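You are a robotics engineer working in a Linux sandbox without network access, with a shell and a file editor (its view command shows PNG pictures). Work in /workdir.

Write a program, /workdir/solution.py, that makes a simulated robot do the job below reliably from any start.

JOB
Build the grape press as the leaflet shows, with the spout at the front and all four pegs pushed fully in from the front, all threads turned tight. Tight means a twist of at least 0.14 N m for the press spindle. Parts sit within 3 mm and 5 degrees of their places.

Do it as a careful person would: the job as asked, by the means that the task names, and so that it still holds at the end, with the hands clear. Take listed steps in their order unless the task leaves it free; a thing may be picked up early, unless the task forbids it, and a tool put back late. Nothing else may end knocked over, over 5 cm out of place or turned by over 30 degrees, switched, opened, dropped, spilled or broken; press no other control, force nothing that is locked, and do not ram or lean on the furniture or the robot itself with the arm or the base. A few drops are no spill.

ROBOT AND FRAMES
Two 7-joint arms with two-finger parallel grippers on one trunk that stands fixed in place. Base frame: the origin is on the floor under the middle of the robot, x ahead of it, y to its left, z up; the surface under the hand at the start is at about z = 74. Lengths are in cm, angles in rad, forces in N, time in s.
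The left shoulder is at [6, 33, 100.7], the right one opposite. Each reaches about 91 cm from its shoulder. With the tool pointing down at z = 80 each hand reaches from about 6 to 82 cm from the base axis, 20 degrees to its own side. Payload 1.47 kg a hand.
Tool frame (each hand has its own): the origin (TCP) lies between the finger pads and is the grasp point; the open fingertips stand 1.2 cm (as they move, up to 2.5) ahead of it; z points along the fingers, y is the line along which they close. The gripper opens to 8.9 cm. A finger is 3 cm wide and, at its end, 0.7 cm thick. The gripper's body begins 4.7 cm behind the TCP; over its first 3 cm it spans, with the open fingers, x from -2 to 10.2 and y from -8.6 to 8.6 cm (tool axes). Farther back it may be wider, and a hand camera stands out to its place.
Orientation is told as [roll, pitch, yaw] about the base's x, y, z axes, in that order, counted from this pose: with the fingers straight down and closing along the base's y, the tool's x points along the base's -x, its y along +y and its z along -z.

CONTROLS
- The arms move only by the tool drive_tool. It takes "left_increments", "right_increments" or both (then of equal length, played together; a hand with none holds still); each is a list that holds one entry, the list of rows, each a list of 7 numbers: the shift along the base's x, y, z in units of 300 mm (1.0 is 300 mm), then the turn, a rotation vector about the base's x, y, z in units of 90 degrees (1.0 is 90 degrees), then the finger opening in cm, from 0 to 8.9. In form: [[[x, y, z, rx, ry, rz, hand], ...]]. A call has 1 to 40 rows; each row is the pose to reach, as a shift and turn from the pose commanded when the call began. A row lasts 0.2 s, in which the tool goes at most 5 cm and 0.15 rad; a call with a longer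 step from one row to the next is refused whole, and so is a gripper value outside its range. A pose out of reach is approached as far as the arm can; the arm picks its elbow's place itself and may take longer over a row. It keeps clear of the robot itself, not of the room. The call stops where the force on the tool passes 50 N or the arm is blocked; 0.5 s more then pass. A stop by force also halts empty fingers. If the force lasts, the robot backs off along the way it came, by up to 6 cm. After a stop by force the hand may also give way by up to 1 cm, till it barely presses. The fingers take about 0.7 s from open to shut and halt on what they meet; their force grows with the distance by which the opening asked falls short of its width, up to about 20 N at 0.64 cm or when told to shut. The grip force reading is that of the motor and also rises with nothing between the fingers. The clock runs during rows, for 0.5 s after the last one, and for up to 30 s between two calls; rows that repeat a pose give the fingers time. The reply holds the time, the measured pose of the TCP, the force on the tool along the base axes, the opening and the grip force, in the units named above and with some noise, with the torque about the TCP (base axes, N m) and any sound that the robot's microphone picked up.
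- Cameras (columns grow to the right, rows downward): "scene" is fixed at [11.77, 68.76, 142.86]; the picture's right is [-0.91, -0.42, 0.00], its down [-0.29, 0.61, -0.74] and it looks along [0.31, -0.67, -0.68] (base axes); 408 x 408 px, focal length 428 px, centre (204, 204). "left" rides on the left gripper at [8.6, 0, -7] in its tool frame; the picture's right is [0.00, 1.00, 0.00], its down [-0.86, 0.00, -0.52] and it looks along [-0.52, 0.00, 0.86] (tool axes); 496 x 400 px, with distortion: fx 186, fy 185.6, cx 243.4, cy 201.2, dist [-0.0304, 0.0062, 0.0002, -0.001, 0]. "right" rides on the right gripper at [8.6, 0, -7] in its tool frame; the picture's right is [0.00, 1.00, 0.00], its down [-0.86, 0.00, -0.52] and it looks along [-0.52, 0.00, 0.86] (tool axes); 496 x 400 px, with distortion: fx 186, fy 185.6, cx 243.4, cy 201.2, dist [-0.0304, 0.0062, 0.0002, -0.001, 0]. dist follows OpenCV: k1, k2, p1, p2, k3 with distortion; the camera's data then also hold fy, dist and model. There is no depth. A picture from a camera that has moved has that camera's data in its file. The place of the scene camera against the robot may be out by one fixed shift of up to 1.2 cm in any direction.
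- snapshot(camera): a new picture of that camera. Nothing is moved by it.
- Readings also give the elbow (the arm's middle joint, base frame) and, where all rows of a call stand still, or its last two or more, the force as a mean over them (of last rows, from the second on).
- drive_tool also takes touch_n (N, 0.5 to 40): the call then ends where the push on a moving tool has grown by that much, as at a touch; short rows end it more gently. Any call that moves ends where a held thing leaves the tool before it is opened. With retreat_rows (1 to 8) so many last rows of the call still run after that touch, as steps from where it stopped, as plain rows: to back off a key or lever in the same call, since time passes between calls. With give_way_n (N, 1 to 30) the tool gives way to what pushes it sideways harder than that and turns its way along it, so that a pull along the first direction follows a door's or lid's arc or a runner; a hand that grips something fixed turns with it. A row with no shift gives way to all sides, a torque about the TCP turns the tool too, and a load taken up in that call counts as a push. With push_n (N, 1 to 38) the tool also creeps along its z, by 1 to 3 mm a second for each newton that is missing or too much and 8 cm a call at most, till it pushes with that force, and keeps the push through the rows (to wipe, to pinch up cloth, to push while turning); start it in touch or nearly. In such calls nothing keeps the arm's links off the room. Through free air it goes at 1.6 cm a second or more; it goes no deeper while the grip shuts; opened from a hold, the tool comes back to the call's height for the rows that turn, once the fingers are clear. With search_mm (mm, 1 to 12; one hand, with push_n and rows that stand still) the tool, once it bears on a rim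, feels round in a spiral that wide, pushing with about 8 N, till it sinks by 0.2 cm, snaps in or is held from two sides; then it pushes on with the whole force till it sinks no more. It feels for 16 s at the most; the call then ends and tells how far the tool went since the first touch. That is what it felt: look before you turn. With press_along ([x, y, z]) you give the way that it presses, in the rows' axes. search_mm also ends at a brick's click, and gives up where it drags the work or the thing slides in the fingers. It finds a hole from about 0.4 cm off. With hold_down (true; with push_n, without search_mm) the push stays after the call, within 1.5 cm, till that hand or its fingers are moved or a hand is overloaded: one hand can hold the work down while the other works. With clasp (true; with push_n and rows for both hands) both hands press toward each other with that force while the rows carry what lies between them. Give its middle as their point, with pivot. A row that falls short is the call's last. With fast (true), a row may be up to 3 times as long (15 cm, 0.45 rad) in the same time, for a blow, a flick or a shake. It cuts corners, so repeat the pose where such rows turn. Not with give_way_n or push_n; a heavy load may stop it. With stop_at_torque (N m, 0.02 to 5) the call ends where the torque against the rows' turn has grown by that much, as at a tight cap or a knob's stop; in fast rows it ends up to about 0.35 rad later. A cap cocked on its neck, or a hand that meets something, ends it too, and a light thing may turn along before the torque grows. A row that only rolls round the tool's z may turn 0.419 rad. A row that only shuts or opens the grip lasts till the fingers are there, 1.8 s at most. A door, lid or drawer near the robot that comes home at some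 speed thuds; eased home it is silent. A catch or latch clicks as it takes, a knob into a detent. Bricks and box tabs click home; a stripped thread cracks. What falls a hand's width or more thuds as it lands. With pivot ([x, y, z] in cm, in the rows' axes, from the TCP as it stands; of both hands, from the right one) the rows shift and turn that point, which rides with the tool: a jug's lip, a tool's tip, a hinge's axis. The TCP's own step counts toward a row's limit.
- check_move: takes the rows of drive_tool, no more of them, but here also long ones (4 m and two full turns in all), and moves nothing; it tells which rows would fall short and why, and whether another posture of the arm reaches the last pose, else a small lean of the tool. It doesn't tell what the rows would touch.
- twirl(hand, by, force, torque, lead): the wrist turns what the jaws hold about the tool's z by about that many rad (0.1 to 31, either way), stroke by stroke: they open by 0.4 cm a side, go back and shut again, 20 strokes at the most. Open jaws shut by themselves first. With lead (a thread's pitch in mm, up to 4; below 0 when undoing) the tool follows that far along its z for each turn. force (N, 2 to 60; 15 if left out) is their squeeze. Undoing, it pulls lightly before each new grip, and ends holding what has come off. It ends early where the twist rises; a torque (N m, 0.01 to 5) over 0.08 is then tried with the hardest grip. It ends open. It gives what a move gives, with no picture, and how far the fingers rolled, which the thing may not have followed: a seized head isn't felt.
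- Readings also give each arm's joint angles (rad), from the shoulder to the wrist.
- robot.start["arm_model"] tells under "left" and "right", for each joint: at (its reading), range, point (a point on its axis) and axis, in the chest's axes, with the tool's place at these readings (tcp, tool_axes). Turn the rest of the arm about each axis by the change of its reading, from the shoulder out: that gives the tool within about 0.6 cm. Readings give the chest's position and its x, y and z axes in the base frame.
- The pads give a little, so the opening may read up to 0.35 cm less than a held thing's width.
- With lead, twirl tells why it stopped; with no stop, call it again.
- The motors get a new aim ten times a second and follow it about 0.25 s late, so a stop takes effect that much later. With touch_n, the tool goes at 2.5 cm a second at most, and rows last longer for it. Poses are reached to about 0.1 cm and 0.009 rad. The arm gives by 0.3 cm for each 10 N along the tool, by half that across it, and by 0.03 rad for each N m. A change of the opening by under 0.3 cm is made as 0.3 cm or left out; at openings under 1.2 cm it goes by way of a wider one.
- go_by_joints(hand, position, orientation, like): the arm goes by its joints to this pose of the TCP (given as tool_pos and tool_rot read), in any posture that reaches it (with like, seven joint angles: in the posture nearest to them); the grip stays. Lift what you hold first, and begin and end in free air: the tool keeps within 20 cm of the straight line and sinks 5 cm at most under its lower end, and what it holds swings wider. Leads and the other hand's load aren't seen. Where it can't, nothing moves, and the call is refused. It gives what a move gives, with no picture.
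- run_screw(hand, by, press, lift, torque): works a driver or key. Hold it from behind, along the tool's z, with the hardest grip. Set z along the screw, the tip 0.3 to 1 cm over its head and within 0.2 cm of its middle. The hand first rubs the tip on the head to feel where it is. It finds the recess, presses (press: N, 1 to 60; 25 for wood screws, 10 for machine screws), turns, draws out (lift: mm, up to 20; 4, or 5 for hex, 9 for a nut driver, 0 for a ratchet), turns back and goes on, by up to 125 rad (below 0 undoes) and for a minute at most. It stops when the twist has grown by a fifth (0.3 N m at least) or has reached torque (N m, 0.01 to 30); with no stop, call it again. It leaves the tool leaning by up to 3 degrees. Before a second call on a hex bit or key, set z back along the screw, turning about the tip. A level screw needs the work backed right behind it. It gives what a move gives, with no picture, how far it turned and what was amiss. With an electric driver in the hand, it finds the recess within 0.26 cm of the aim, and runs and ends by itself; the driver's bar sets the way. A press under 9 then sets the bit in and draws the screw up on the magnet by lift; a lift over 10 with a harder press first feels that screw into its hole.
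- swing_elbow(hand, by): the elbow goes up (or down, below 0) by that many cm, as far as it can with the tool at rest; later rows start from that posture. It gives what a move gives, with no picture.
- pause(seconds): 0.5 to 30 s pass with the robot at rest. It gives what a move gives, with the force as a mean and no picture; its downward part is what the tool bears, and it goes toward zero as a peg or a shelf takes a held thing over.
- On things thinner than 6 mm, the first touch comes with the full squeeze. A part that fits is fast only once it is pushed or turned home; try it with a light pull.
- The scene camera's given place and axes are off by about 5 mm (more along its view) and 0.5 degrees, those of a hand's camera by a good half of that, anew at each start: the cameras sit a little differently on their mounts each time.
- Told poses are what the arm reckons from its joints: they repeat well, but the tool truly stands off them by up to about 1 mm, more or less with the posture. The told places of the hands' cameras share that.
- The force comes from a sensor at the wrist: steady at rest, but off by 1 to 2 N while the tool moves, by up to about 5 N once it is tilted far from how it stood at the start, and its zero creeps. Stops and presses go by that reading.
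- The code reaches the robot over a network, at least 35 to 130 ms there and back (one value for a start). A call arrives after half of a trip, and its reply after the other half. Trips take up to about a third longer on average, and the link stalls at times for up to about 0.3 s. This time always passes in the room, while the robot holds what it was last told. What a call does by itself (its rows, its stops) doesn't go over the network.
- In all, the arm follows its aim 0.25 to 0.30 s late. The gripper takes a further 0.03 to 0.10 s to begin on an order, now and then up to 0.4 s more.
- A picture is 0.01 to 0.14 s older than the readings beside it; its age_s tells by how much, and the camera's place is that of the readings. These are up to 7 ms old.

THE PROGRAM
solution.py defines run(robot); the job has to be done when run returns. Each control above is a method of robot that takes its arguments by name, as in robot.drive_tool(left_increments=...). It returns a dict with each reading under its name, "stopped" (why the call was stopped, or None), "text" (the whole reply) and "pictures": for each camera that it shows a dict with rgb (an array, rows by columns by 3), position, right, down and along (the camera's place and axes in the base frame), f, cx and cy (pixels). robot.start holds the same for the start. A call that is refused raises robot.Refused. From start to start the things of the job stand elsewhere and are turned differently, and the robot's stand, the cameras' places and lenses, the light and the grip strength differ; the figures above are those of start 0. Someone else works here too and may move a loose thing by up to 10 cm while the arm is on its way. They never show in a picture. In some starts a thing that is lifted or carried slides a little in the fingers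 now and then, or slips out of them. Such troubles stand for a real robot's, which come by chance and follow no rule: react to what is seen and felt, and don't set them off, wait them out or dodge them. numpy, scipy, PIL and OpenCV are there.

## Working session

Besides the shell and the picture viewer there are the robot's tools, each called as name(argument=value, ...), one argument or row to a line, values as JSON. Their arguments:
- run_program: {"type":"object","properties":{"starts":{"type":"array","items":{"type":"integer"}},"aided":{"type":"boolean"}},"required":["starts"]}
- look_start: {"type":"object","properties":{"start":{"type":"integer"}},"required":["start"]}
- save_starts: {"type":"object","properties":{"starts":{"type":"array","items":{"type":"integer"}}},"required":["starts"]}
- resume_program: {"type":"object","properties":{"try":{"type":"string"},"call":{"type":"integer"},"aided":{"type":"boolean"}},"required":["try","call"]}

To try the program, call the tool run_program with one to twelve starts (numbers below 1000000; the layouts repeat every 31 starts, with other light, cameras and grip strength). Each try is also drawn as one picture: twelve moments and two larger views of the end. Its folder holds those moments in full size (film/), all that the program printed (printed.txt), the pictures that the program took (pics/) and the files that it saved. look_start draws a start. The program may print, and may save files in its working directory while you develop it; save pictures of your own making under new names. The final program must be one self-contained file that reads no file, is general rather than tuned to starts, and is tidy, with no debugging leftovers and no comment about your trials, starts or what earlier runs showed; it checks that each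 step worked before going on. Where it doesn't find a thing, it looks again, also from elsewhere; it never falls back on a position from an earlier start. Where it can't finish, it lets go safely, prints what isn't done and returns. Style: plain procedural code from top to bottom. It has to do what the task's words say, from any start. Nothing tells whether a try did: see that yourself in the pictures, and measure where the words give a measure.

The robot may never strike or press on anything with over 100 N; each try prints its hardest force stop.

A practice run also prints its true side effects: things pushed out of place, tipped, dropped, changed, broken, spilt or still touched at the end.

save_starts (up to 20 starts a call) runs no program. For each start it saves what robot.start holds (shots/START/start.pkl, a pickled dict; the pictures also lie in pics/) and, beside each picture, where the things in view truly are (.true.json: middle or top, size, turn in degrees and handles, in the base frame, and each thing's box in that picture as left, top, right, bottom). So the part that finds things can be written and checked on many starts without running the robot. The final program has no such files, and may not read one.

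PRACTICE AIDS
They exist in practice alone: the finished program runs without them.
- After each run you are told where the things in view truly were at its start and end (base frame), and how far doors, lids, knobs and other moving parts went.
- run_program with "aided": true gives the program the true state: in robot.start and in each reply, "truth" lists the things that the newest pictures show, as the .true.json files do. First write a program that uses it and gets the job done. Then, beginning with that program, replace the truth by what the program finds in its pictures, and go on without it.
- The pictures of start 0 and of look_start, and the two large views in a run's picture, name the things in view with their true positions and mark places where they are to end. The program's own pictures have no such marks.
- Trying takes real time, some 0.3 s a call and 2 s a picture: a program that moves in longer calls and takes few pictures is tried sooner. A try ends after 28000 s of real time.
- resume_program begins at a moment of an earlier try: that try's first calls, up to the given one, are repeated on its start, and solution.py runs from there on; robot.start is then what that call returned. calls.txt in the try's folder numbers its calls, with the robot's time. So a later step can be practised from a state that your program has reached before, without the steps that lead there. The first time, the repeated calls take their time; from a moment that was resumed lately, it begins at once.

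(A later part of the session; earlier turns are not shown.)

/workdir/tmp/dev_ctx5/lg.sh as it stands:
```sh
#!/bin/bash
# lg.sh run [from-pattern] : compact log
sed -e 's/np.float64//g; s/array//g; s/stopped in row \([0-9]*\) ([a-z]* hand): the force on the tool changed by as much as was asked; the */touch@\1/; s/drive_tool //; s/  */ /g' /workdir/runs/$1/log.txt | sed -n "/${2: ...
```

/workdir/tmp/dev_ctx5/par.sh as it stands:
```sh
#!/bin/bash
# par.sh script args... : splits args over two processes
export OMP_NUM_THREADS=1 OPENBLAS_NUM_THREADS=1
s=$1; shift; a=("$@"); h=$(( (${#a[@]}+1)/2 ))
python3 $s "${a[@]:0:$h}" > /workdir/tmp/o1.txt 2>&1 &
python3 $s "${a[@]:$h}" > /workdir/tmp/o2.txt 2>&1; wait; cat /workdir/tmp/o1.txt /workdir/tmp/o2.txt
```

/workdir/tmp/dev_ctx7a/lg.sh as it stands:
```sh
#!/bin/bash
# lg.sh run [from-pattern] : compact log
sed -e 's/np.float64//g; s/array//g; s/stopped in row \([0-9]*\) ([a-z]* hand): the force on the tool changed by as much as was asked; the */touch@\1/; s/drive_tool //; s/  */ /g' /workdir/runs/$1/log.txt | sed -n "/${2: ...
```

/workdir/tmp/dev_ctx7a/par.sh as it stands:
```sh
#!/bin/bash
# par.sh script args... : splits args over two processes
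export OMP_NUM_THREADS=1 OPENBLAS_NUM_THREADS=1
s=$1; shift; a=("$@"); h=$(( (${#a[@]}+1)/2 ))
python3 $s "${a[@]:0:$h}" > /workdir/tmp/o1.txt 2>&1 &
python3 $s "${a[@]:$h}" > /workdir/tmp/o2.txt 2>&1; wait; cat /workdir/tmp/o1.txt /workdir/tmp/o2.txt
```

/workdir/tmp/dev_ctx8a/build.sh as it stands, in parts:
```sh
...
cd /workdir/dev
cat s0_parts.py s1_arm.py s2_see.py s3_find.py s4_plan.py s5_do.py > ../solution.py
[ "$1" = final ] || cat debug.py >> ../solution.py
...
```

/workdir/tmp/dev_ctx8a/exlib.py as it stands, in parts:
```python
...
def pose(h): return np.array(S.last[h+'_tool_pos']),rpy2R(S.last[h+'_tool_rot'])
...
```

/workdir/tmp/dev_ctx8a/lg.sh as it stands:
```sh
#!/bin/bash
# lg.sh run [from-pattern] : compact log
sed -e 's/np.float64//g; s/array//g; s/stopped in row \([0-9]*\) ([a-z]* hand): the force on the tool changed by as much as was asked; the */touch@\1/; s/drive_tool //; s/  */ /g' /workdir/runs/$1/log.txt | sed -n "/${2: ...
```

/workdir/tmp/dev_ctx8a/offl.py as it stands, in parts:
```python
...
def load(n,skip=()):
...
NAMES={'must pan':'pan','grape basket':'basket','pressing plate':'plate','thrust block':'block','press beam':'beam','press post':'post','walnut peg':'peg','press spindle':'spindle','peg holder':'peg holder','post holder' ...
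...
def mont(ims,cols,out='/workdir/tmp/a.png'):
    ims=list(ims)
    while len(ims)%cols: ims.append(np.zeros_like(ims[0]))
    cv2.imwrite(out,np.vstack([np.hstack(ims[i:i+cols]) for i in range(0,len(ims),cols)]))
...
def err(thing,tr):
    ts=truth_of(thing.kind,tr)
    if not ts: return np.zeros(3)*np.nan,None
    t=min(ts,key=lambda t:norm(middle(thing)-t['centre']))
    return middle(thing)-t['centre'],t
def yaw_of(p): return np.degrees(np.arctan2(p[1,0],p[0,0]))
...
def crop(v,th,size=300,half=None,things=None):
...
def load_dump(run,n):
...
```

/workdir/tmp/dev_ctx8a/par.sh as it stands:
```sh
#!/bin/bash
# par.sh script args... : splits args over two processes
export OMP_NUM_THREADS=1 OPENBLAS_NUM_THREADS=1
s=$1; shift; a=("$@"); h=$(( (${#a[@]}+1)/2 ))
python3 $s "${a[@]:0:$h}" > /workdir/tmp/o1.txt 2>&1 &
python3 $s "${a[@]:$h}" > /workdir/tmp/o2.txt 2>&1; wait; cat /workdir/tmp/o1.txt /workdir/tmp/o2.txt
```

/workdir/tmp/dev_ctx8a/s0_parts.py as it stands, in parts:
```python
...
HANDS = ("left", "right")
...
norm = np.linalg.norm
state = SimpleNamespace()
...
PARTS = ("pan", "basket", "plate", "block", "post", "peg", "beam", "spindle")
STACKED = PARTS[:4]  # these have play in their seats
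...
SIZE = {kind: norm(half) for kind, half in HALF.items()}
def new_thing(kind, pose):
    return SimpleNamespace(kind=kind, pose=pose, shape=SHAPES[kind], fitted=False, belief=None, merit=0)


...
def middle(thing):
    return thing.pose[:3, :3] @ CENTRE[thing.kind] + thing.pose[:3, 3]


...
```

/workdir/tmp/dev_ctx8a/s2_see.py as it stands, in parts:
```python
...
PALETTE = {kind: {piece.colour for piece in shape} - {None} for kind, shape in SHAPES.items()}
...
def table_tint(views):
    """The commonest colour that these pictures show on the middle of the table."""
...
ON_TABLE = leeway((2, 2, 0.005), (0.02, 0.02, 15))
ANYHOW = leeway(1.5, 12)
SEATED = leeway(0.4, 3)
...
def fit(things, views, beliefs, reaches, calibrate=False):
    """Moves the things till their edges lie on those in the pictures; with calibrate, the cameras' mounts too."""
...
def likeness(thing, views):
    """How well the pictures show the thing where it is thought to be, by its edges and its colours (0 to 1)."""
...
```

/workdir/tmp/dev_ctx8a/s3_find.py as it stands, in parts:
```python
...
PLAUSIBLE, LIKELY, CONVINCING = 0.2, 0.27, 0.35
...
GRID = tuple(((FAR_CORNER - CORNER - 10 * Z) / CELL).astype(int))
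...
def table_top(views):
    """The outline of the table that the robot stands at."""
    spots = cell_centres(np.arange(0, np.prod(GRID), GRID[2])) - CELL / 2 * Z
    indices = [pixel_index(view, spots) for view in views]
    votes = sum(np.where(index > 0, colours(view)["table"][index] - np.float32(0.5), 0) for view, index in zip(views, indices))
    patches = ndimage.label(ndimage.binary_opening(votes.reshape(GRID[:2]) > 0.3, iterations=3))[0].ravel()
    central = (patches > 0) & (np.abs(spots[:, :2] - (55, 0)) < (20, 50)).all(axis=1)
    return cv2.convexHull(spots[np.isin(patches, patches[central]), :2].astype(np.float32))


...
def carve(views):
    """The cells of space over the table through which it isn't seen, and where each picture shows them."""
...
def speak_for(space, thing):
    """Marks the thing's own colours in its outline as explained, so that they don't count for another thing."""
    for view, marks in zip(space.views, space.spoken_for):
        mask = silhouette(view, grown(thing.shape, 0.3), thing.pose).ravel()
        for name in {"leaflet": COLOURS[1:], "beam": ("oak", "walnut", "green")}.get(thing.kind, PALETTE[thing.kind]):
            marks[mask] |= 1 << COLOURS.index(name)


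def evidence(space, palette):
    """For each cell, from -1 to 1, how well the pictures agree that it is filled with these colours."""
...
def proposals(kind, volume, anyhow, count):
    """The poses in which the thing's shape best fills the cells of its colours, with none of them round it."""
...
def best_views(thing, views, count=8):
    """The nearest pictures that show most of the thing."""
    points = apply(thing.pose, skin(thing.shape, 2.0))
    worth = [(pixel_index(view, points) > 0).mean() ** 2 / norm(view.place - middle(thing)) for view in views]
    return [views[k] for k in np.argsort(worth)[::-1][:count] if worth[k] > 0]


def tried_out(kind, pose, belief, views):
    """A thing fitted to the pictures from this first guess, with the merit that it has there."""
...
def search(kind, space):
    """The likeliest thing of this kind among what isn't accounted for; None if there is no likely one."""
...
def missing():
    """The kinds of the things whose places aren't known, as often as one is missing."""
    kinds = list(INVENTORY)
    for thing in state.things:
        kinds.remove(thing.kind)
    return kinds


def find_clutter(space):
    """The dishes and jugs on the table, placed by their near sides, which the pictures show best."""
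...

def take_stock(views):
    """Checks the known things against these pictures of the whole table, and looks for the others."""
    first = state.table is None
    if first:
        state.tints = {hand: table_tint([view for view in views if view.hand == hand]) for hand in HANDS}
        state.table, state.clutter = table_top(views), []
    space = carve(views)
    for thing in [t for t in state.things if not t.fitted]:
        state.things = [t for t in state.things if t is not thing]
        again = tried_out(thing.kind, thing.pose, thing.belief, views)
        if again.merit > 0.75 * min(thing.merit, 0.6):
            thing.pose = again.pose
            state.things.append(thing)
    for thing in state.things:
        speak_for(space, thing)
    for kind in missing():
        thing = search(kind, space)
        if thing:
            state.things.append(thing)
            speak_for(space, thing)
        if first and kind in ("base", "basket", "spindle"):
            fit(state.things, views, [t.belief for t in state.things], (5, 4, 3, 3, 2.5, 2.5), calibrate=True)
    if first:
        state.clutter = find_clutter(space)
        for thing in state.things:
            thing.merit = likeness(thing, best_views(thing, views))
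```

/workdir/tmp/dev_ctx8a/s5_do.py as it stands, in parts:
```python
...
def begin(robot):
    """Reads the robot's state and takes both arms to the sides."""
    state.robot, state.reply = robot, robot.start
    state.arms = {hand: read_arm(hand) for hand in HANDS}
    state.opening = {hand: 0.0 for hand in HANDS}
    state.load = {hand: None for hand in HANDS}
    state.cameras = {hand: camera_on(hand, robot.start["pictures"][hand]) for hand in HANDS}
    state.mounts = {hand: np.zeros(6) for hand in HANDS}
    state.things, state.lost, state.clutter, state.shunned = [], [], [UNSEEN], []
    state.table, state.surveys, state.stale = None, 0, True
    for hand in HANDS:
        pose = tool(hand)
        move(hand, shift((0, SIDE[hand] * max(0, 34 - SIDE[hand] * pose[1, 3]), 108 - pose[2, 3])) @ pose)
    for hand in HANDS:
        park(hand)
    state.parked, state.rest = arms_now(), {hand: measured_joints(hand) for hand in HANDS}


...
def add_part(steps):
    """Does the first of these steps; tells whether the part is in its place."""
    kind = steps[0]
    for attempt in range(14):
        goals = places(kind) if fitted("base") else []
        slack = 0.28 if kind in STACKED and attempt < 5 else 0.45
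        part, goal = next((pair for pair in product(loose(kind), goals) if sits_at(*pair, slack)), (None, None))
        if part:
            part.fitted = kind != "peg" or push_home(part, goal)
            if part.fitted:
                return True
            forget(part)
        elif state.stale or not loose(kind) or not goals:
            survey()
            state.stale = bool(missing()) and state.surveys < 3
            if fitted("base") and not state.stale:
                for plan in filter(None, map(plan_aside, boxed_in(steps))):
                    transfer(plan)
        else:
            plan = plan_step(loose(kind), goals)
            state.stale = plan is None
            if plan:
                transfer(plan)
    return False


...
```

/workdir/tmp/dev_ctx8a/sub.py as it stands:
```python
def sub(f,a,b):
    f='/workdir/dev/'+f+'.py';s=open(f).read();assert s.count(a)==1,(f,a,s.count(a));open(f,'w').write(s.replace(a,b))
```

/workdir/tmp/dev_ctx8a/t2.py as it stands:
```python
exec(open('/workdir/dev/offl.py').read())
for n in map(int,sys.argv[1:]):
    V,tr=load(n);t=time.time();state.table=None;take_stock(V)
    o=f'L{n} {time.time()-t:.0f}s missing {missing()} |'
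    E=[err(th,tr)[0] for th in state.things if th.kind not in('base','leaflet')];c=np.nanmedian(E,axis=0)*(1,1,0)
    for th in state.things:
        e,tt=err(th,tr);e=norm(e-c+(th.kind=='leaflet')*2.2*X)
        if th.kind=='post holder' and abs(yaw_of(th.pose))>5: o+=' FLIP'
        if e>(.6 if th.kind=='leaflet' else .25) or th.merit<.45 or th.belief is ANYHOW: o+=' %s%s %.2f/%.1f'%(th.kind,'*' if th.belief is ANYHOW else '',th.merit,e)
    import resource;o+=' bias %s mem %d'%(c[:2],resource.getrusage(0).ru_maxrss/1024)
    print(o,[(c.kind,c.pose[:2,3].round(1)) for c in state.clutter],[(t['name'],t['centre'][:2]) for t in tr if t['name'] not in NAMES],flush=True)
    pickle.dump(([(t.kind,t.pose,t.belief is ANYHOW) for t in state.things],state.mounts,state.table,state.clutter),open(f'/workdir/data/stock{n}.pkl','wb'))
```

```bash
cd /workdir/dev; cat > ../tmp/ed.py <<'E'
exec(open('/workdir/dev/sub.py').read())
sub('s3_find','''    patches = ndimage.label(ndimage.binary_opening(votes.reshape(GRID[:2]) > 0.3, iterations=3))[0].ravel()
    central = (patches > 0) & (np.abs(spots[:, :2] - (55, 0)) < (20, 50)).all(axis=1)
    return cv2.convexHull(spots[np.isin(patches, patches[central]), :2].astype(np.float32))
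''','''    spots, bare = spots.reshape(*GRID[:2], 3), ndimage.binary_opening(votes.reshape(GRID[:2]) > 0.3, iterations=2)
    band = bare & (np.abs(spots[..., 0] - 58) < 26)
    stretches = ndimage.label(band.any(axis=0))[0]
    central = band & np.isin(stretches, stretches[np.abs(spots[0, :, 1]) < 45])
    patches = ndimage.label(bare)[0]
    return cv2.convexHull(spots[np.isin(patches, patches[central]), :2].astype(np.float32))
''')
s=open('s3_find.py').read()
s=s[:s.index('def take_stock')]+'''def calibrate(views):
    fit(state.things, views, [t.belief for t in state.things], (6, 5, 4, 3, 3, 2.5, 2.5), calibrate=True)


def get_bearings(views):
    """Learns the light and the table from these pictures, and from the base how the cameras sit on their mounts."""
    state.things, state.clutter, state.mounts = [], [], {hand: np.zeros(6) for hand in HANDS}
    state.tints = {hand: table_tint([view for view in views if view.hand == hand]) for hand in HANDS}
    state.table = table_top(views)
    guesses = proposals("base", evidence(carve(views), PALETTE["base"]), False, 10)
    state.things = sorted((tried_out("base", pose, ON_TABLE, views) for pose in guesses), key=lambda t: t.merit)[-1:]
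    calibrate(views)


def take_stock(views):
    """Checks the known things against these pictures of the whole table, and looks for the others."""
    if state.doubtful:  # one thing may have been taken for another
        state.things = [thing for thing in state.things if thing.fitted]
    first = state.doubtful and not any(thing.kind in PARTS for thing in state.things)
    if first:
        get_bearings(views)
    space = carve(views)
    for thing in [t for t in state.things if not t.fitted]:
        state.things = [t for t in state.things if t is not thing]
        again = tried_out(thing.kind, thing.pose, thing.belief, views)
        if again.merit > max(PLAUSIBLE, 0.75 * min(thing.merit, 0.6)):
            thing.pose = again.pose
            state.things.append(thing)
    for thing in state.things:
        speak_for(space, thing)
    for kind in missing():
        thing = search(kind, space)
        if thing:
            state.things.append(thing)
            speak_for(space, thing)
        if first and kind in ("basket", "spindle"):
            calibrate(views)
    if first:
        state.clutter = find_clutter(space)
        for thing in state.things:
            thing.merit = likeness(thing, best_views(thing, views))
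    state.doubtful = bool(missing())
'''
open('s3_find.py','w').write(s)
sub('s5_do','state.table, state.surveys, state.stale = None, 0, True','state.surveys, state.stale, state.doubtful = 0, True, True')
sub('s5_do','state.stale = bool(missing()) and state.surveys < 3','state.stale = state.doubtful and state.surveys < 3')
sub('s5_do','''    state.mounts = {hand: np.zeros(6) for hand in HANDS}
    state.things, state.lost''','''    state.mounts = {hand: np.zeros(6) for hand in HANDS}
    state.things, state.lost''')
E
python3 ../tmp/ed.py; sed -i 's/state.table=None;take_stock/state.doubtful=True;take_stock/' t2.py
cat > t9.py <<'E'
exec(open('/workdir/dev/offl.py').read())
for run in sys.argv[1:]:
    d,V,_=load_dump(run,1);tr=list({(x['name'],tuple(x['centre'])):x for v in V for x in v.truth or []}.values())
    t=time.time();state.doubtful=True;state.things=[];take_stock(V)
    o=f'{run} {time.time()-t:.0f}s missing {missing()} |'
    E=[err(th,tr)[0] for th in state.things if th.kind not in('base','leaflet')];c=np.nanmedian(E,axis=0)*(1,1,0)
    for th in state.things:
        e,tt=err(th,tr);e=norm(e-c+(th.kind=='leaflet')*2.2*X)
        if e>(.6 if th.kind=='leaflet' else .25) or th.merit<.45 or th.belief is ANYHOW: o+=' %s%s %.2f/%.1f'%(th.kind,'*' if th.belief is ANYHOW else '',th.merit,e)
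    b=state.things[0].pose[:2,3];T=state.table[:,0]
    print(o,'bias',c[:2],'base',b,'table',(T.min(0)-b).round(),(T.max(0)-b).round(),[(c.kind,(c.pose[:2,3]-b).round()) for c in state.clutter],flush=True)
E
ls -d ../runs/*/d001_stock.pkl | cut -d/ -f3 | tr '\n' ' '; time ./par.sh t9.py 031_start15 031_start16 031_start17 031_start18 031_start19 031_start20 031_start21 031_start22 | sed 's/array//g'
```

```text
020_start0 022_start0 022_start7 023_start0 023_start7 024_start0 024_start2 024_start4 024_start5 024_start7 024_start8 024_start9 025_start0 025_start1 025_start2 025_start3 025_start4 025_start5 025_start6 025_start9 030_start10 030_start11 030_start12 030_start13 030_start14 030_start3 030_start7 030_start8 031_start15 031_start16 031_start17 031_start18 031_start19 031_start20 031_start21 031_start22 031_start15 49s missing [] | spindle* 0.55/0.1 peg 0.43/0.1 peg 0.42/0.1 bias [-0.03  0.02] base [44.98 -2.  ] table [-25. -69.] [47. 67.] [('dish', ([36., 54.])), ('jug', ([ 37., -55.]))]
031_start16 46s missing [] | post* 0.52/0.2 spindle* 0.59/0.1 bias [-0.11  0.07] base [44.93 -6.91] table [-26. -67.] [47. 68.] [('dish', ([36., 54.])), ('jug', ([ 37., -55.]))]
031_start17 48s missing [] | post 0.40/0.0 post 0.38/0.0 peg 0.45/0.1 bias [-0.03  0.01] base [44.98 -1.96] table [-25. -68.] [47. 68.] [('dish', ([36., 54.])), ('jug', ([ 37., -55.]))]
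031_start18 46s missing [] | spindle 0.57/0.3 bias [-0.03 -0.04] base [44.99 -2.05] table [-25. -68.] [47. 67.] [('dish', ([36., 54.])), ('jug', ([ 37., -55.]))]
031_start19 44s missing [] | bias [-0.03  0.05] base [54.99 18.  ] table [-24. -68.] [41. 62.] [('dish', ([36., 54.])), ('jug', ([ 36., -55.]))]
031_start20 46s missing [] | bias [-0. -0.] base [50. -7.] table [-25. -68.] [46. 68.] [('dish', ([36., 54.])), ('jug', ([ 37., -54.]))]
031_start21 46s missing [] | bias [0.04 0.05] base [ 45.02 -11.99] table [-25. -68.] [47. 68.] [('dish', ([37., 54.])), ('jug', ([ 37., -54.]))]
031_start22 45s missing [] | post 0.42/0.1 spindle* 0.53/0.1 bias [0.02 0.03] base [55.02  8.  ] table [-25. -68.] [41. 68.] [('dish', ([36., 54.])), ('jug', ([ 36., -55.]))]
real	3m10.927s
user	6m7.662s
sys	0m1.958s
```

```bash
cd /workdir/dev; (./par.sh t9.py 025_start0 025_start1 025_start2 025_start3 025_start4 025_start5 025_start6 025_start9 030_start10 030_start11 030_start12 030_start13 030_start14 030_start3 030_start7 030_start8 > ../tmp/t9.txt &) ; ./lg.sh 031_start18 'PLAN spindle' 200 | head -40;  ./lg.sh 031_start20 . 200 | sed -n 2,40p
```

```text
 986 c629 PLAN spindle 1s ('spindle', ([53., 10., 75.]), 'left', (4.5), 'tilt24 dir-103 cam[-0.2 -0.9 0.4]', 'tilt60 dir-120 cam[ 0.3 0.4 -0.9]', '')
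 998 c637 fit#62 spindle m0.46 moved [-0.11 0.08 -0. ] [ 0. 0. -0.5] err[-0.14 0. -0.27] t87
1003 c641 INHAND#63 grip [-0.01 0.01 -0.28] tilt 87/83
1004 c642 pick spindle True w 2.07
1004 c643 INHAND#64 lift [-0.02 0.01 -0.21] tilt 87/83
1007 c646 REFUSED go_by_joints it found no way there; nothing moved
1017 c654 INHAND#65 hover [ 0.13 -0.05 -0.25] tilt 4/0
1022 c656 feel 0.00 [0.0, -3.4, 1.2]
1022 c656 insert True off [-0.03 -0.03 0. ] F [0.0, -3.4, 1.2] w 2.05
1032 c665 fit#66 spindle m0.52 moved [-0.05 -0.23 0.1 ] [-2.4 1.3 7.3] err[-0.14 -0.29 0.05] t0
1032 c665 sits False [ 0.26 67.32]
1032 c665 sits False [ 0.26 37.36]
1032 c665 sits False [0.26 7.75]
1032 c665 sits False [ 0.26 22.88]
1032 c665 sits False [ 0.26 52.79]
1032 c665 sits False [ 0.26 82.76]
1032 c665 PLAN spindle 3s ('spindle', ([45., -2., 99.]), 'left', (0.0), 'tilt3 dir-114 cam[ 0.9 -0.4 -0. ]', 'tilt0 dir-59 cam[ 0.9 -0.5 0. ]', '')
1038 c668 fit#67 spindle m0.55 moved [-0.47 -0.3 -1.08] [-7.5 -2.4 -0.8] err[-0.61 -0.59 -1.03] t0
1038 c668 pick spindle False w 4.76
1038 c668 sits False [ 1.23 67.02]
1038 c668 sits False [ 1.23 37.66]
1038 c668 sits False [ 1.23 11.83]
1038 c668 sits False [ 1.23 25.63]
1038 c668 sits False [ 1.23 54.49]
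1038 c668 sits False [ 1.23 84.12]
1038 c668 PLAN spindle 2s ('spindle', ([44., -3., 98.]), 'right', (0.1), 'tilt10 dir-83 cam[-0.9 0.4 -0.1]', 'tilt0 dir-59 cam[-0.9 0.5 -0. ]', '')
1055 c676 fit#68 spindle m0.49 moved [0.94 0.21 0.38] [ 3. -2.8 1.5] err[ 0.34 -0.38 -0.65] t0
1055 c676 pick spindle False w 4.76
1055 c676 sits False [ 0.81 67.95]
1055 c676 sits False [ 0.81 38.35]
1055 c676 sits False [ 0.81 11. ]
1055 c676 sits False [ 0.81 23.84]
1055 c676 sits False [ 0.81 53.03]
1055 c676 sits False [ 0.81 82.79]
1055 c676 PLAN spindle 2s ('spindle', ([45., -2., 99.]), 'right', (0.0), 'tilt8 dir-58 cam[-0.9 0.4 -0.1]', 'tilt0 dir-59 cam[-0.9 0.5 -0. ]', '')
1059 c679 fit#69 spindle m0.60 moved [ 0.07 -0.05 0.01] [ 0.5 0.6 -0.3] err[ 0.41 -0.43 -0.65] t0
1064 c683 INHAND#70 grip [ 0.48 0.19 -0.72] tilt 0/7
1066 c684 pick spindle True w 3.2
1066 c685 INHAND#71 lift [ 0.5 0.06 -0.65] tilt 3/7
1068 c687 INHAND#72 hover [ 0.55 0.05 -0.65] tilt 6/0
 115 c92 PLAN pan 1s ('pan', ([ 46., -26., 75.]), 'right', (1.3), 'tilt8 dir-178 cam[-0. 1. 0.]', 'tilt8 dir180 cam[0. 1. 0.]', '')
 154 c98 fit#2 pan m0.66 moved [-0.02 0.08 0. ] [0. 0. 0.4] err[ 0.13 0.05 -0. ] t0
 159 c102 INHAND#3 grip [ 0.01 -0.05 -0.12] tilt 0/0
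 161 c103 pick pan True w 0.47
 161 c104 INHAND#4 lift [-0.1 0.01 -0.07] tilt 1/0
 166 c108 INHAND#5 hover [ 0.01 0.01 -0.08] tilt 1/0
 170 c110 feel -0.08 [0.2, 0.0, -1.7]
 170 c110 insert True off [-0.02 -0.03 -0.08] F [0.2, 0.0, -1.7] w 0.47
 179 c118 fit#6 pan m0.62 moved [ 0.1 0.09 -0.15] [ 0.4 0.5 -0.2] err[-0. 0.1 -0.15] t0
 179 c118 sits True [0.2 0.69]
 179 c118 PLAN basket 2s ('basket', ([65., -8., 78.]), 'right', (0.1), 'tilt0 dir-137 cam[ 0.8 -0.6 -0. ]', 'tilt0 dir17 cam[ 0.9 -0.5 0. ]', '')
 190 c126 fit#7 basket m0.54 moved [ 0.06 -0.08 -0. ] [ 0. 0. -0.] err[-0.01 -0.08 0.05] t0
 195 c130 INHAND#8 grip [ 0.08 -0.07 0.1 ] tilt 0/0
 197 c131 pick basket True w 1.13
 197 c132 INHAND#9 lift [0.14 0.01 0.13] tilt 1/0
 201 c136 INHAND#10 hover [0.14 0.03 0.13] tilt 1/0
 206 c138 feel 0.11 [0.0, 0.0, -4.0]
 206 c138 insert True off [ 0.03 -0.04 0.11] F [0.0, 0.0, -4.0] w 1.13
 213 c145 fit#11 basket m0.49 moved [ 0.15 -0.06 -0.09] [ 0.2 0.5 -0. ] err[-0.02 -0.03 -0.04] t0
 213 c145 sits True [0.18 0.55]
 213 c145 PLAN plate 1s ('plate', ([ 50., -44., 76.]), 'right', (0.5), 'tilt0 dir-26 cam[-0.5 0.9 -0. ]', 'tilt0 dir17 cam[-1. 0.3 -0. ]', '')
 226 c154 fit#12 plate m0.65 moved [-0.01 0.1 -0. ] [-0. -0. 0.] err[ 0.04 0.05 -0. ] t0
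 231 c158 INHAND#13 grip [-0.16 0.01 0. ] tilt 0/0
 232 c159 pick plate True w 3.2
 232 c160 INHAND#14 lift [-0.18 -0.06 -0.01] tilt 1/0
 237 c164 INHAND#15 hover [-0.13 0. 0. ] tilt 0/0
 243 c166 feel 0.00 [-0.1, -0.1, 0.3]
 243 c166 insert True off [0.08 0.01 0. ] F [-0.1, -0.1, 0.3] w 3.2
 253 c174 fit#16 plate m0.67 moved [ 0.21 -0.01 -0.11] [-0.1 -0.5 0. ] err[ 0.01 0.08 -0.11] t0
 253 c174 sits True [0.24 0.5 ]
 253 c174 PLAN block 2s ('block', ([ 65., -37., 75.]), 'right', (0.5), 'tilt0 dir0 cam[-0.2 -1. -0. ]', 'tilt0 dir17 cam[ 0.5 -0.9 0. ]', '')
 265 c183 fit#17 block m0.56 moved [-0.07 -0.05 -0. ] [ 0. -0. -0.] err[-0.02 -0.07 -0.03] t0
 270 c187 INHAND#18 grip [-0.05 -0.02 -0.04] tilt 0/0
 272 c188 pick block True w 4.21
 272 c189 INHAND#19 lift [ 0.01 0.04 -0.07] tilt 1/0
 274 c191 INHAND#20 hover [-0.04 0.01 -0.11] tilt 0/0
 278 c193 feel -0.03 [-0.3, -0.3, 0.2]
 278 c193 insert True off [ 0.03 -0. -0.03] F [-0.3, -0.3, 0.2] w 4.21
 286 c200 fit#21 block m0.53 moved [ 0.02 -0.01 -0.09] [0.3 0.1 0. ] err[-0.02 -0.03 -0.12] t0
```

```bash
cd /workdir/dev; cat track.py; cat > ../tmp/q3.py <<'E'
exec(open('/workdir/dev/offl.py').read())
import os
for run in sorted(glob.glob('/workdir/runs/03[01]_*')):
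    o=os.path.basename(run)[4:].ljust(8);seen={}
    for f in sorted(glob.glob(run+'/d*_fit_*.pkl')):
        k=f.split('_')[-1][:-4]
        if k not in STACKED: continue
        d=pickle.load(open(f,'rb'))
        if d['end'][2,3]<79 or len(d['views'])<2: continue
        b=[p for kk,p,ft,_ in d['things'] if kk=='base'][0][:2,3];tb=np.array([min((45,50,55),key=lambda x:abs(x-b[0])),min(range(-12,19,5),key=lambda x:abs(x-b[1]))])
        t=[x for x in d['truth'] if NAMES.get(x['name'])==k][0];th=new_thing(k,d['end'])
        e=(middle(th)-t['centre'])[:2]
        if k=='pan' and not seen: o+=' base%s'%(b-tb)
        seen[k]=1
        o+=' %s m%s t%s'%(k[:3],d['end'][:2,3]-b,d['end'][:2,3]-e-tb)
    print(o.replace('0.','.').replace('  ',' '))
E
python3 ../tmp/q3.py
```

```text
import pickle,glob,sys,numpy as np
for r in sys.argv[1:]:
    print(r)
    for f in sorted(glob.glob(f'/workdir/runs/{r}/d*.pkl')):
        d=pickle.load(open(f,'rb'));tr=[t for v in d.get('views',[]) for t in v[3] or []]
        pg=sorted({(t['centre'][1],t['centre'][0]) for t in tr if t['name']=='walnut peg' and abs(t['centre'][2]-94.1)<.5})
        bm={(*t['centre'],t['yaw']) for t in tr if t['name']=='press beam' and t['centre'][2]>93}
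        sp={(t['centre'][2],t['yaw']) for t in tr if t['name']=='press spindle' and t['centre'][2]>93}
        if pg: print('  ',f.split('/')[-1][:-4],'t',d['reply']['t'],'pegs(y,x)',pg,'beam',bm,sp)
start10 base[-.01 -.02] pan m[ .04 -.18] t[-.1 -.21] bas m[ .14 -.02] t[.1 .01] pla m[ .09 -.01] t[ .11 -.01] blo m[ .08 -.01] t[.1 . ]
start11 base[-.  .03] pan m[-.05 -.16] t[-.11 -.2 ] bas m[-.09 -.06] t[-.02 .01] pla m[.05 .03] t[.01 .01] blo m[.08 .07] t[.01 .09]
start12 base[ .02 -.03] pan m[.05 .15] t[.  .22] bas m[ .01 -.04] t[ .08 -.01] pla m[ .01 -. ] t[ .  -.02] blo m[-.04 -.03] t[-.09 -.09]
start13 base[.01 . ] pan m[ .05 -.04] t[ .09 -.01] bas m[-.  -.07] t[-.03 -.09] pla m[ .03 -.05] t[.01 . ] blo m[ .11 -.08] t[ .11 -.11]
start14 base[-.02 -.03] pan m[.24 .07] t[ .08 -.02] bas m[ .09 -.08] t[ .22 -.08] pla m[ .01 -.08] t[.1 .02] blo m[ .03 -.02] t[ .02 -.11]
start3  base[ .  -.05] pan m[ .06 -.17] t[-.  -.21] bas m[.1 .06] t[.09 .03] pla m[ .05 -.04] t[ .09 -. ] blo m[ .11 -.01] t[ .02 -.01]
start7  base[ .  -.01] pan m[.16 . ] t[ .08 -.01] bas m[ .02 -.11] t[-.03 -.12] pla m[ .18 -.06] t[ .09 -.01] blo m[ .17 -.06] t[ .19 -. ]
start8  base[-.05 -.08] pan m[ .2 -.03] t[ .1 -.08] bas m[.02 .05] t[-.03 -.06] pla m[-.1  .04] t[.01 .01] blo m[-.09 -.03] t[-.2 -.1]
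start15 
start16 base[-.07 .09] pan m[-.06 -.14] t[-.1 -.11] bas m[-.06 .05] t[-.02 .1 ] pla m[.05 .04] t[-.01 .09] blo m[.04 .1 ] t[-.  .11]
start17 base[-.03 .04] pan m[-.04 .15] t[-.12 .07] bas m[-.06 .12] t[-.02 .09] pla m[-.01 .02] t[-.  -.01] blo m[-.02 .08] t[.  .11]
start18 base[-.01 -.05] pan m[-.09 -.01] t[-.11 .02] bas m[-.09 .02] t[-.09 .03] pla m[-.06 . ] t[-.1 -.01] blo m[.13 .02] t[ .12 -.11]
start19 base[ .01 -.05] pan m[ .08 -.14] t[ .09 -.04] bas m[.06 .06] t[.06 .02] pla m[ .1 -.05] t[ .19 -.09] blo m[.22 .01] t[ .21 -.09]
start20 base[. .] pan m[.09 .1 ] t[.09 . ] bas m[ .14 -.02] t[.17 .01] pla m[ .33 -.03] t[ .32 -.1 ] blo m[ .28 -.02] t[.3 .01]
start21 base[.02 .01] pan m[.18 .12] t[.1 .08] bas m[.11 .03] t[ .08 -.03] pla m[.12 .01] t[.09 .09] blo m[.1 .02] t[.1 .1]
start22 base[ .01 -. ] pan m[ .08 -.11] t[ .1 -.08] bas m[.01 .04] t[ .07 -. ] pla m[ .04 -.03] t[ .01 -.02] blo m[.12 . ] t[ .12 -.01]
```

```bash
cd /workdir/dev; cat > ../tmp/q4.py <<'E'
exec(open('/workdir/dev/offl.py').read())
ims=[]
for a in sys.argv[1:]:
    r,n=a.split(':');d,V,th=load_dump(r,int(n))
    print([ (t['centre'],t['yaw'],t['tilt']) for v in V for t in v.truth if NAMES.get(t['name'])==th.kind],yaw_of(th.pose))
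    for p in (d['start'],d['end']):
        th.pose=p;print(likeness(th,V));ims+=[crop(v,th,330,SIZE[th.kind]*1.1+1) for v in V]
mont(ims,4)
E
python3 ../tmp/q4.py 031_start18:66 031_start18:67 031_start18:68
```

```text
[([45.1, -2.0, 99.2], -23.0, 0), ([45.1, -2.0, 99.2], -23.0, 0)] 67.11611836750716
0.35484435088925353
0.5159103571462593
[([45.1, -2.0, 99.2], -23.0, 0)] 65.82009456885443
0.39525552557619
0.5474726425420362
[([45.1, -2.0, 99.2], -23.0, 0)] 67.10956414177807
0.17110039159667556
0.4902842456856641
```

View /workdir/tmp/a.png

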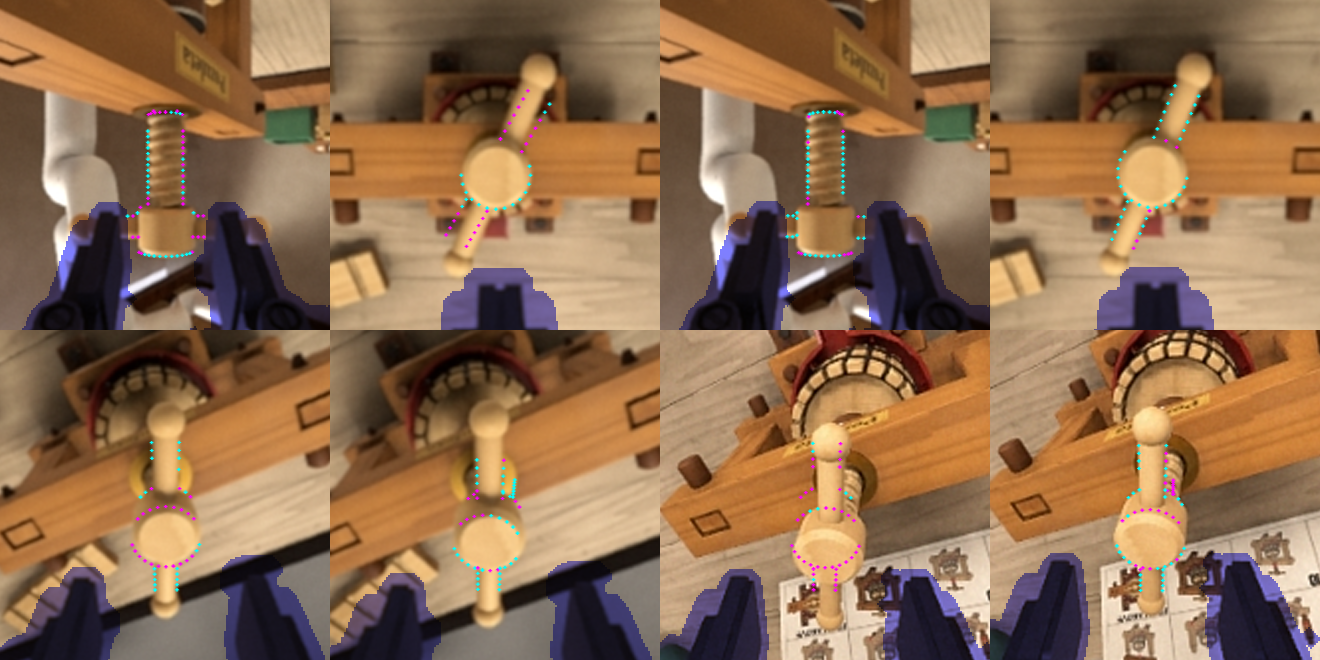

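```bash
cd /workdir/dev; for r in ../runs/03[01]_*; do n=$(basename $r); echo -n "$n "; python3 track.py $n | grep -o "pegs(y,x) \[[^]]*\]" | grep -o ", [0-9.]*)" | tr -d ',)' | sort -n | sed -n '1p;$p' | tr '\n' ' '; grep reseat $r/log.txt | sed "s/.*reseat //; s/'|', //" | tr '\n' ' '; echo; done; sleep 200; cat ../tmp/t9.txt | sed 's/array//g'
```

```text
030_start10  46.4  54.5 True [(0.2, 0.2)] True [(0.2, -0.3)] True [(0.2, 0.3)] True [(0.13, 0.0)] 
030_start11  36.3  44.5 True [(0.15, -1.1)] True [(0.22, -0.7)] True [(0.18, -0.2)] True [(0.12, 0.0)] 
030_start12  46.4  54.5 True [(0.12, -1.6)] True [(0.12, -1.9)] True [(0.13, -1.0)] True [(0.2, -1.2)] 
030_start13  41.2  49.5 True [(0.19, -3.2)] True [(0.18, -3.1)] True [(0.16, -0.2)] True [(0.19, -0.8)] 
030_start14  36.2  44.5 True [(0.14, -0.6)] True [(0.19, -0.3)] True [(0.11, -0.6)] True [(0.22, -0.5)] 
030_start3  46.4  54.5 True [(0.21, -0.7)] True [(0.2, -0.5)] True [(0.17, -0.5)] True [(0.12, -0.3)] 
030_start7  41.3  49.5 True [(0.16, -3.6)] True [(0.09, -2.8), (0.31, -2.7)] True [(0.19, -2.1)] True [(0.19, -3.0)] 
030_start8  36.1  44.5 True [(0.17, 0.9)] True [(0.19, 0.8)] True [(0.16, 0.9)] True [(0.18, 0.3)] 
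031_start15 
031_start16  36.3  44.5 True [(0.15, -0.7)] True [(0.11, -1.0)] True [(0.24, -0.2)] True [(0.15, -1.3)] 
031_start17  36.1  44.5 True [(0.2, 0.1)] True [(0.17, -0.1)] True [(0.17, -0.9)] True [(0.2, -0.9)] 
031_start18  36.2  44.5 
031_start19 
031_start20  41.3  49.5 True [(0.1, 0.0)] True [(0.12, -0.3)] True [(0.19, -0.9)] True [(0.2, -1.0)] 
031_start21  36.3  44.5 True [(0.15, -0.3)] True [(0.17, -0.7)] True [(0.13, -1.6)] True [(0.15, -1.3)] 
031_start22  46.2  54.5 
025_start0 43s missing [] | bias [-0.03  0.03] base [ 49.98 -12.01] table [-25. -68.] [46. 68.] [('dish', ([37., 54.])), ('jug', ([ 36., -54.]))]
025_start1 44s missing [] | post* 0.58/0.1 bias [-0.01  0.  ] base [44.98 -2.01] table [-26. -68.] [47. 68.] [('dish', ([36., 54.])), ('jug', ([ 37., -55.]))]
025_start2 46s missing [] | bias [-0.03 -0.01] base [ 44.97 -12.  ] table [-25. -67.] [46. 68.] [('dish', ([36., 54.])), ('jug', ([ 37., -55.]))]
025_start3 41s missing [] | spindle* 0.56/0.1 bias [-0.01  0.01] base [55.01  7.98] table [-25. -68.] [41. 67.] [('dish', ([36., 54.])), ('jug', ([ 36., -55.]))]
025_start4 44s missing [] | bias [-0.01  0.01] base [49.98  2.99] table [-25. -68.] [46. 68.] [('dish', ([36., 54.])), ('jug', ([ 37., -54.]))]
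025_start5 46s missing [] | post 0.45/0.0 peg 0.43/0.1 peg 0.43/0.1 bias [0.03 0.04] base [50.02  3.02] table [-25. -68.] [46. 67.] [('dish', ([36., 54.])), ('jug', ([ 37., -54.]))]
025_start6 45s missing [] | post* 0.50/0.1 post 0.39/0.0 bias [0.01 0.01] base [50.    2.95] table [-25. -68.] [46. 67.] [('dish', ([36., 54.])), ('jug', ([ 37., -54.]))]
025_start9 44s missing [] | post 0.41/0.0 bias [-0.03  0.01] base [49.99 -7.  ] table [-25. -68.] [46. 68.] [('dish', ([37., 54.])), ('jug', ([ 37., -55.]))]
030_start10 43s missing [] | bias [-0.02  0.01] base [ 54.99 -12.02] table [-25. -68.] [41. 67.] [('dish', ([36., 54.])), ('jug', ([ 36., -55.]))]
030_start11 44s missing [] | post 0.42/0.1 bias [-0.05  0.01] base [45.    3.03] table [-25. -68.] [47. 68.] [('dish', ([36., 54.])), ('jug', ([ 37., -54.]))]
030_start12 43s missing [] | post* 0.57/0.2 bias [0.01 0.  ] base [55.02 -2.03] table [-25. -68.] [41. 68.] [('dish', ([37., 54.])), ('jug', ([ 36., -55.]))]
030_start13 44s missing [] | post* 0.64/0.1 spindle* 0.62/0.1 bias [0.01 0.  ] base [50.01 -6.99] table [-25. -68.] [46. 68.] [('dish', ([36., 54.])), ('jug', ([ 37., -54.]))]
030_start14 45s missing [] | spindle* 0.53/0.1 peg 0.55/14.5 bias [-0.04 -0.02] base [44.98  7.98] table [-25. -68.] [46. 67.] [('dish', ([36., 54.])), ('jug', ([ 37., -54.]))]
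030_start3 42s missing [] | spindle* 0.57/0.1 bias [-0.01 -0.01] base [55.    7.95] table [-25. -68.] [41. 67.] [('dish', ([36., 54.])), ('jug', ([ 36., -55.]))]
030_start7 46s missing [] | peg 0.45/0.1 bias [-0.01  0.01] base [50.01 -7.01] table [-25. -67.] [46. 68.] [('dish', ([36., 54.])), ('jug', ([ 37., -55.]))]
030_start8 43s missing [] | bias [-0.07 -0.05] base [44.95  7.92] table [-25. -68.] [47. 68.] [('dish', ([36., 54.])), ('jug', ([ 38., -54.]))]
```

```bash
cd /workdir/dev; for r in ../runs/03[01]_*; do n=$(basename $r); echo -n "$n "; python3 track.py $n | grep spindle | grep -o "pegs(y,x) \[[^]]*\]" | grep -o ", [0-9.]*)" | tr -d ',)' | sort -n | sed -n '1p;$p' | tr '\n' ' '; echo; done | paste - - - -; cat > ../tmp/q5.py <<'E'
exec(open('/workdir/dev/offl.py').read())
d,V,_=load_dump('030_start14',1);tr=list({(x['name'],tuple(x['centre'])):x for v in V for x in v.truth or []}.values())
print([middle(t).round(1) for t in state.things if t.kind=='peg'],[t['centre'] for t in tr if 'peg' in t['name']])
state.doubtful=True;state.things=[];take_stock(V)
print([(middle(t).round(1),t.merit,t.belief is SEATED) for t in state.things if t.kind=='peg'])
th=max([t for t in state.things if t.kind=='peg'],key=lambda t:norm(err(t,tr)[0]))
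mont([crop(v,th,300,7) for v in best_views(th,V)],4)
E
python3 ../tmp/q5.py
```

```text
030_start10  54.5  54.5 	030_start11  44.4  44.5 	030_start12  53.9  54.5 	030_start13  49.4  49.5 
030_start14  44.4  44.5 	030_start3  54.2  54.5 	030_start7  48.5  49.5 	030_start8  44.4  44.5 
031_start15 	031_start16  44.3  44.5 	031_start17  43.9  44.5 	031_start18  44.1  44.5 
031_start19 	031_start20  49.4  49.5 	031_start21  44.4  44.5 	031_start22 
[array([36.7, 43.3, 76.5]), array([31.1, 30.7, 76.5]), array([34.8, 39.1, 76.5]), array([33. , 34.9, 76.5])] [[36.6, 43.3, 76.5], [32.9, 34.9, 76.5], [34.8, 39.1, 76.5], [31.1, 30.7, 76.5], [34.8, 36.6, 75.3]]
[(array([21.1, 43.6, 74.7]), np.float64(0.5470508837993364), False), (array([36.7, 43.3, 76.5]), np.float64(0.48427417378358206), True), (array([31.1, 30.7, 76.5]), np.float64(0.47054760751448627), True), (array([34.8, 39.1, 76.5]), np.float64(0.4570162615385677), True)]
```

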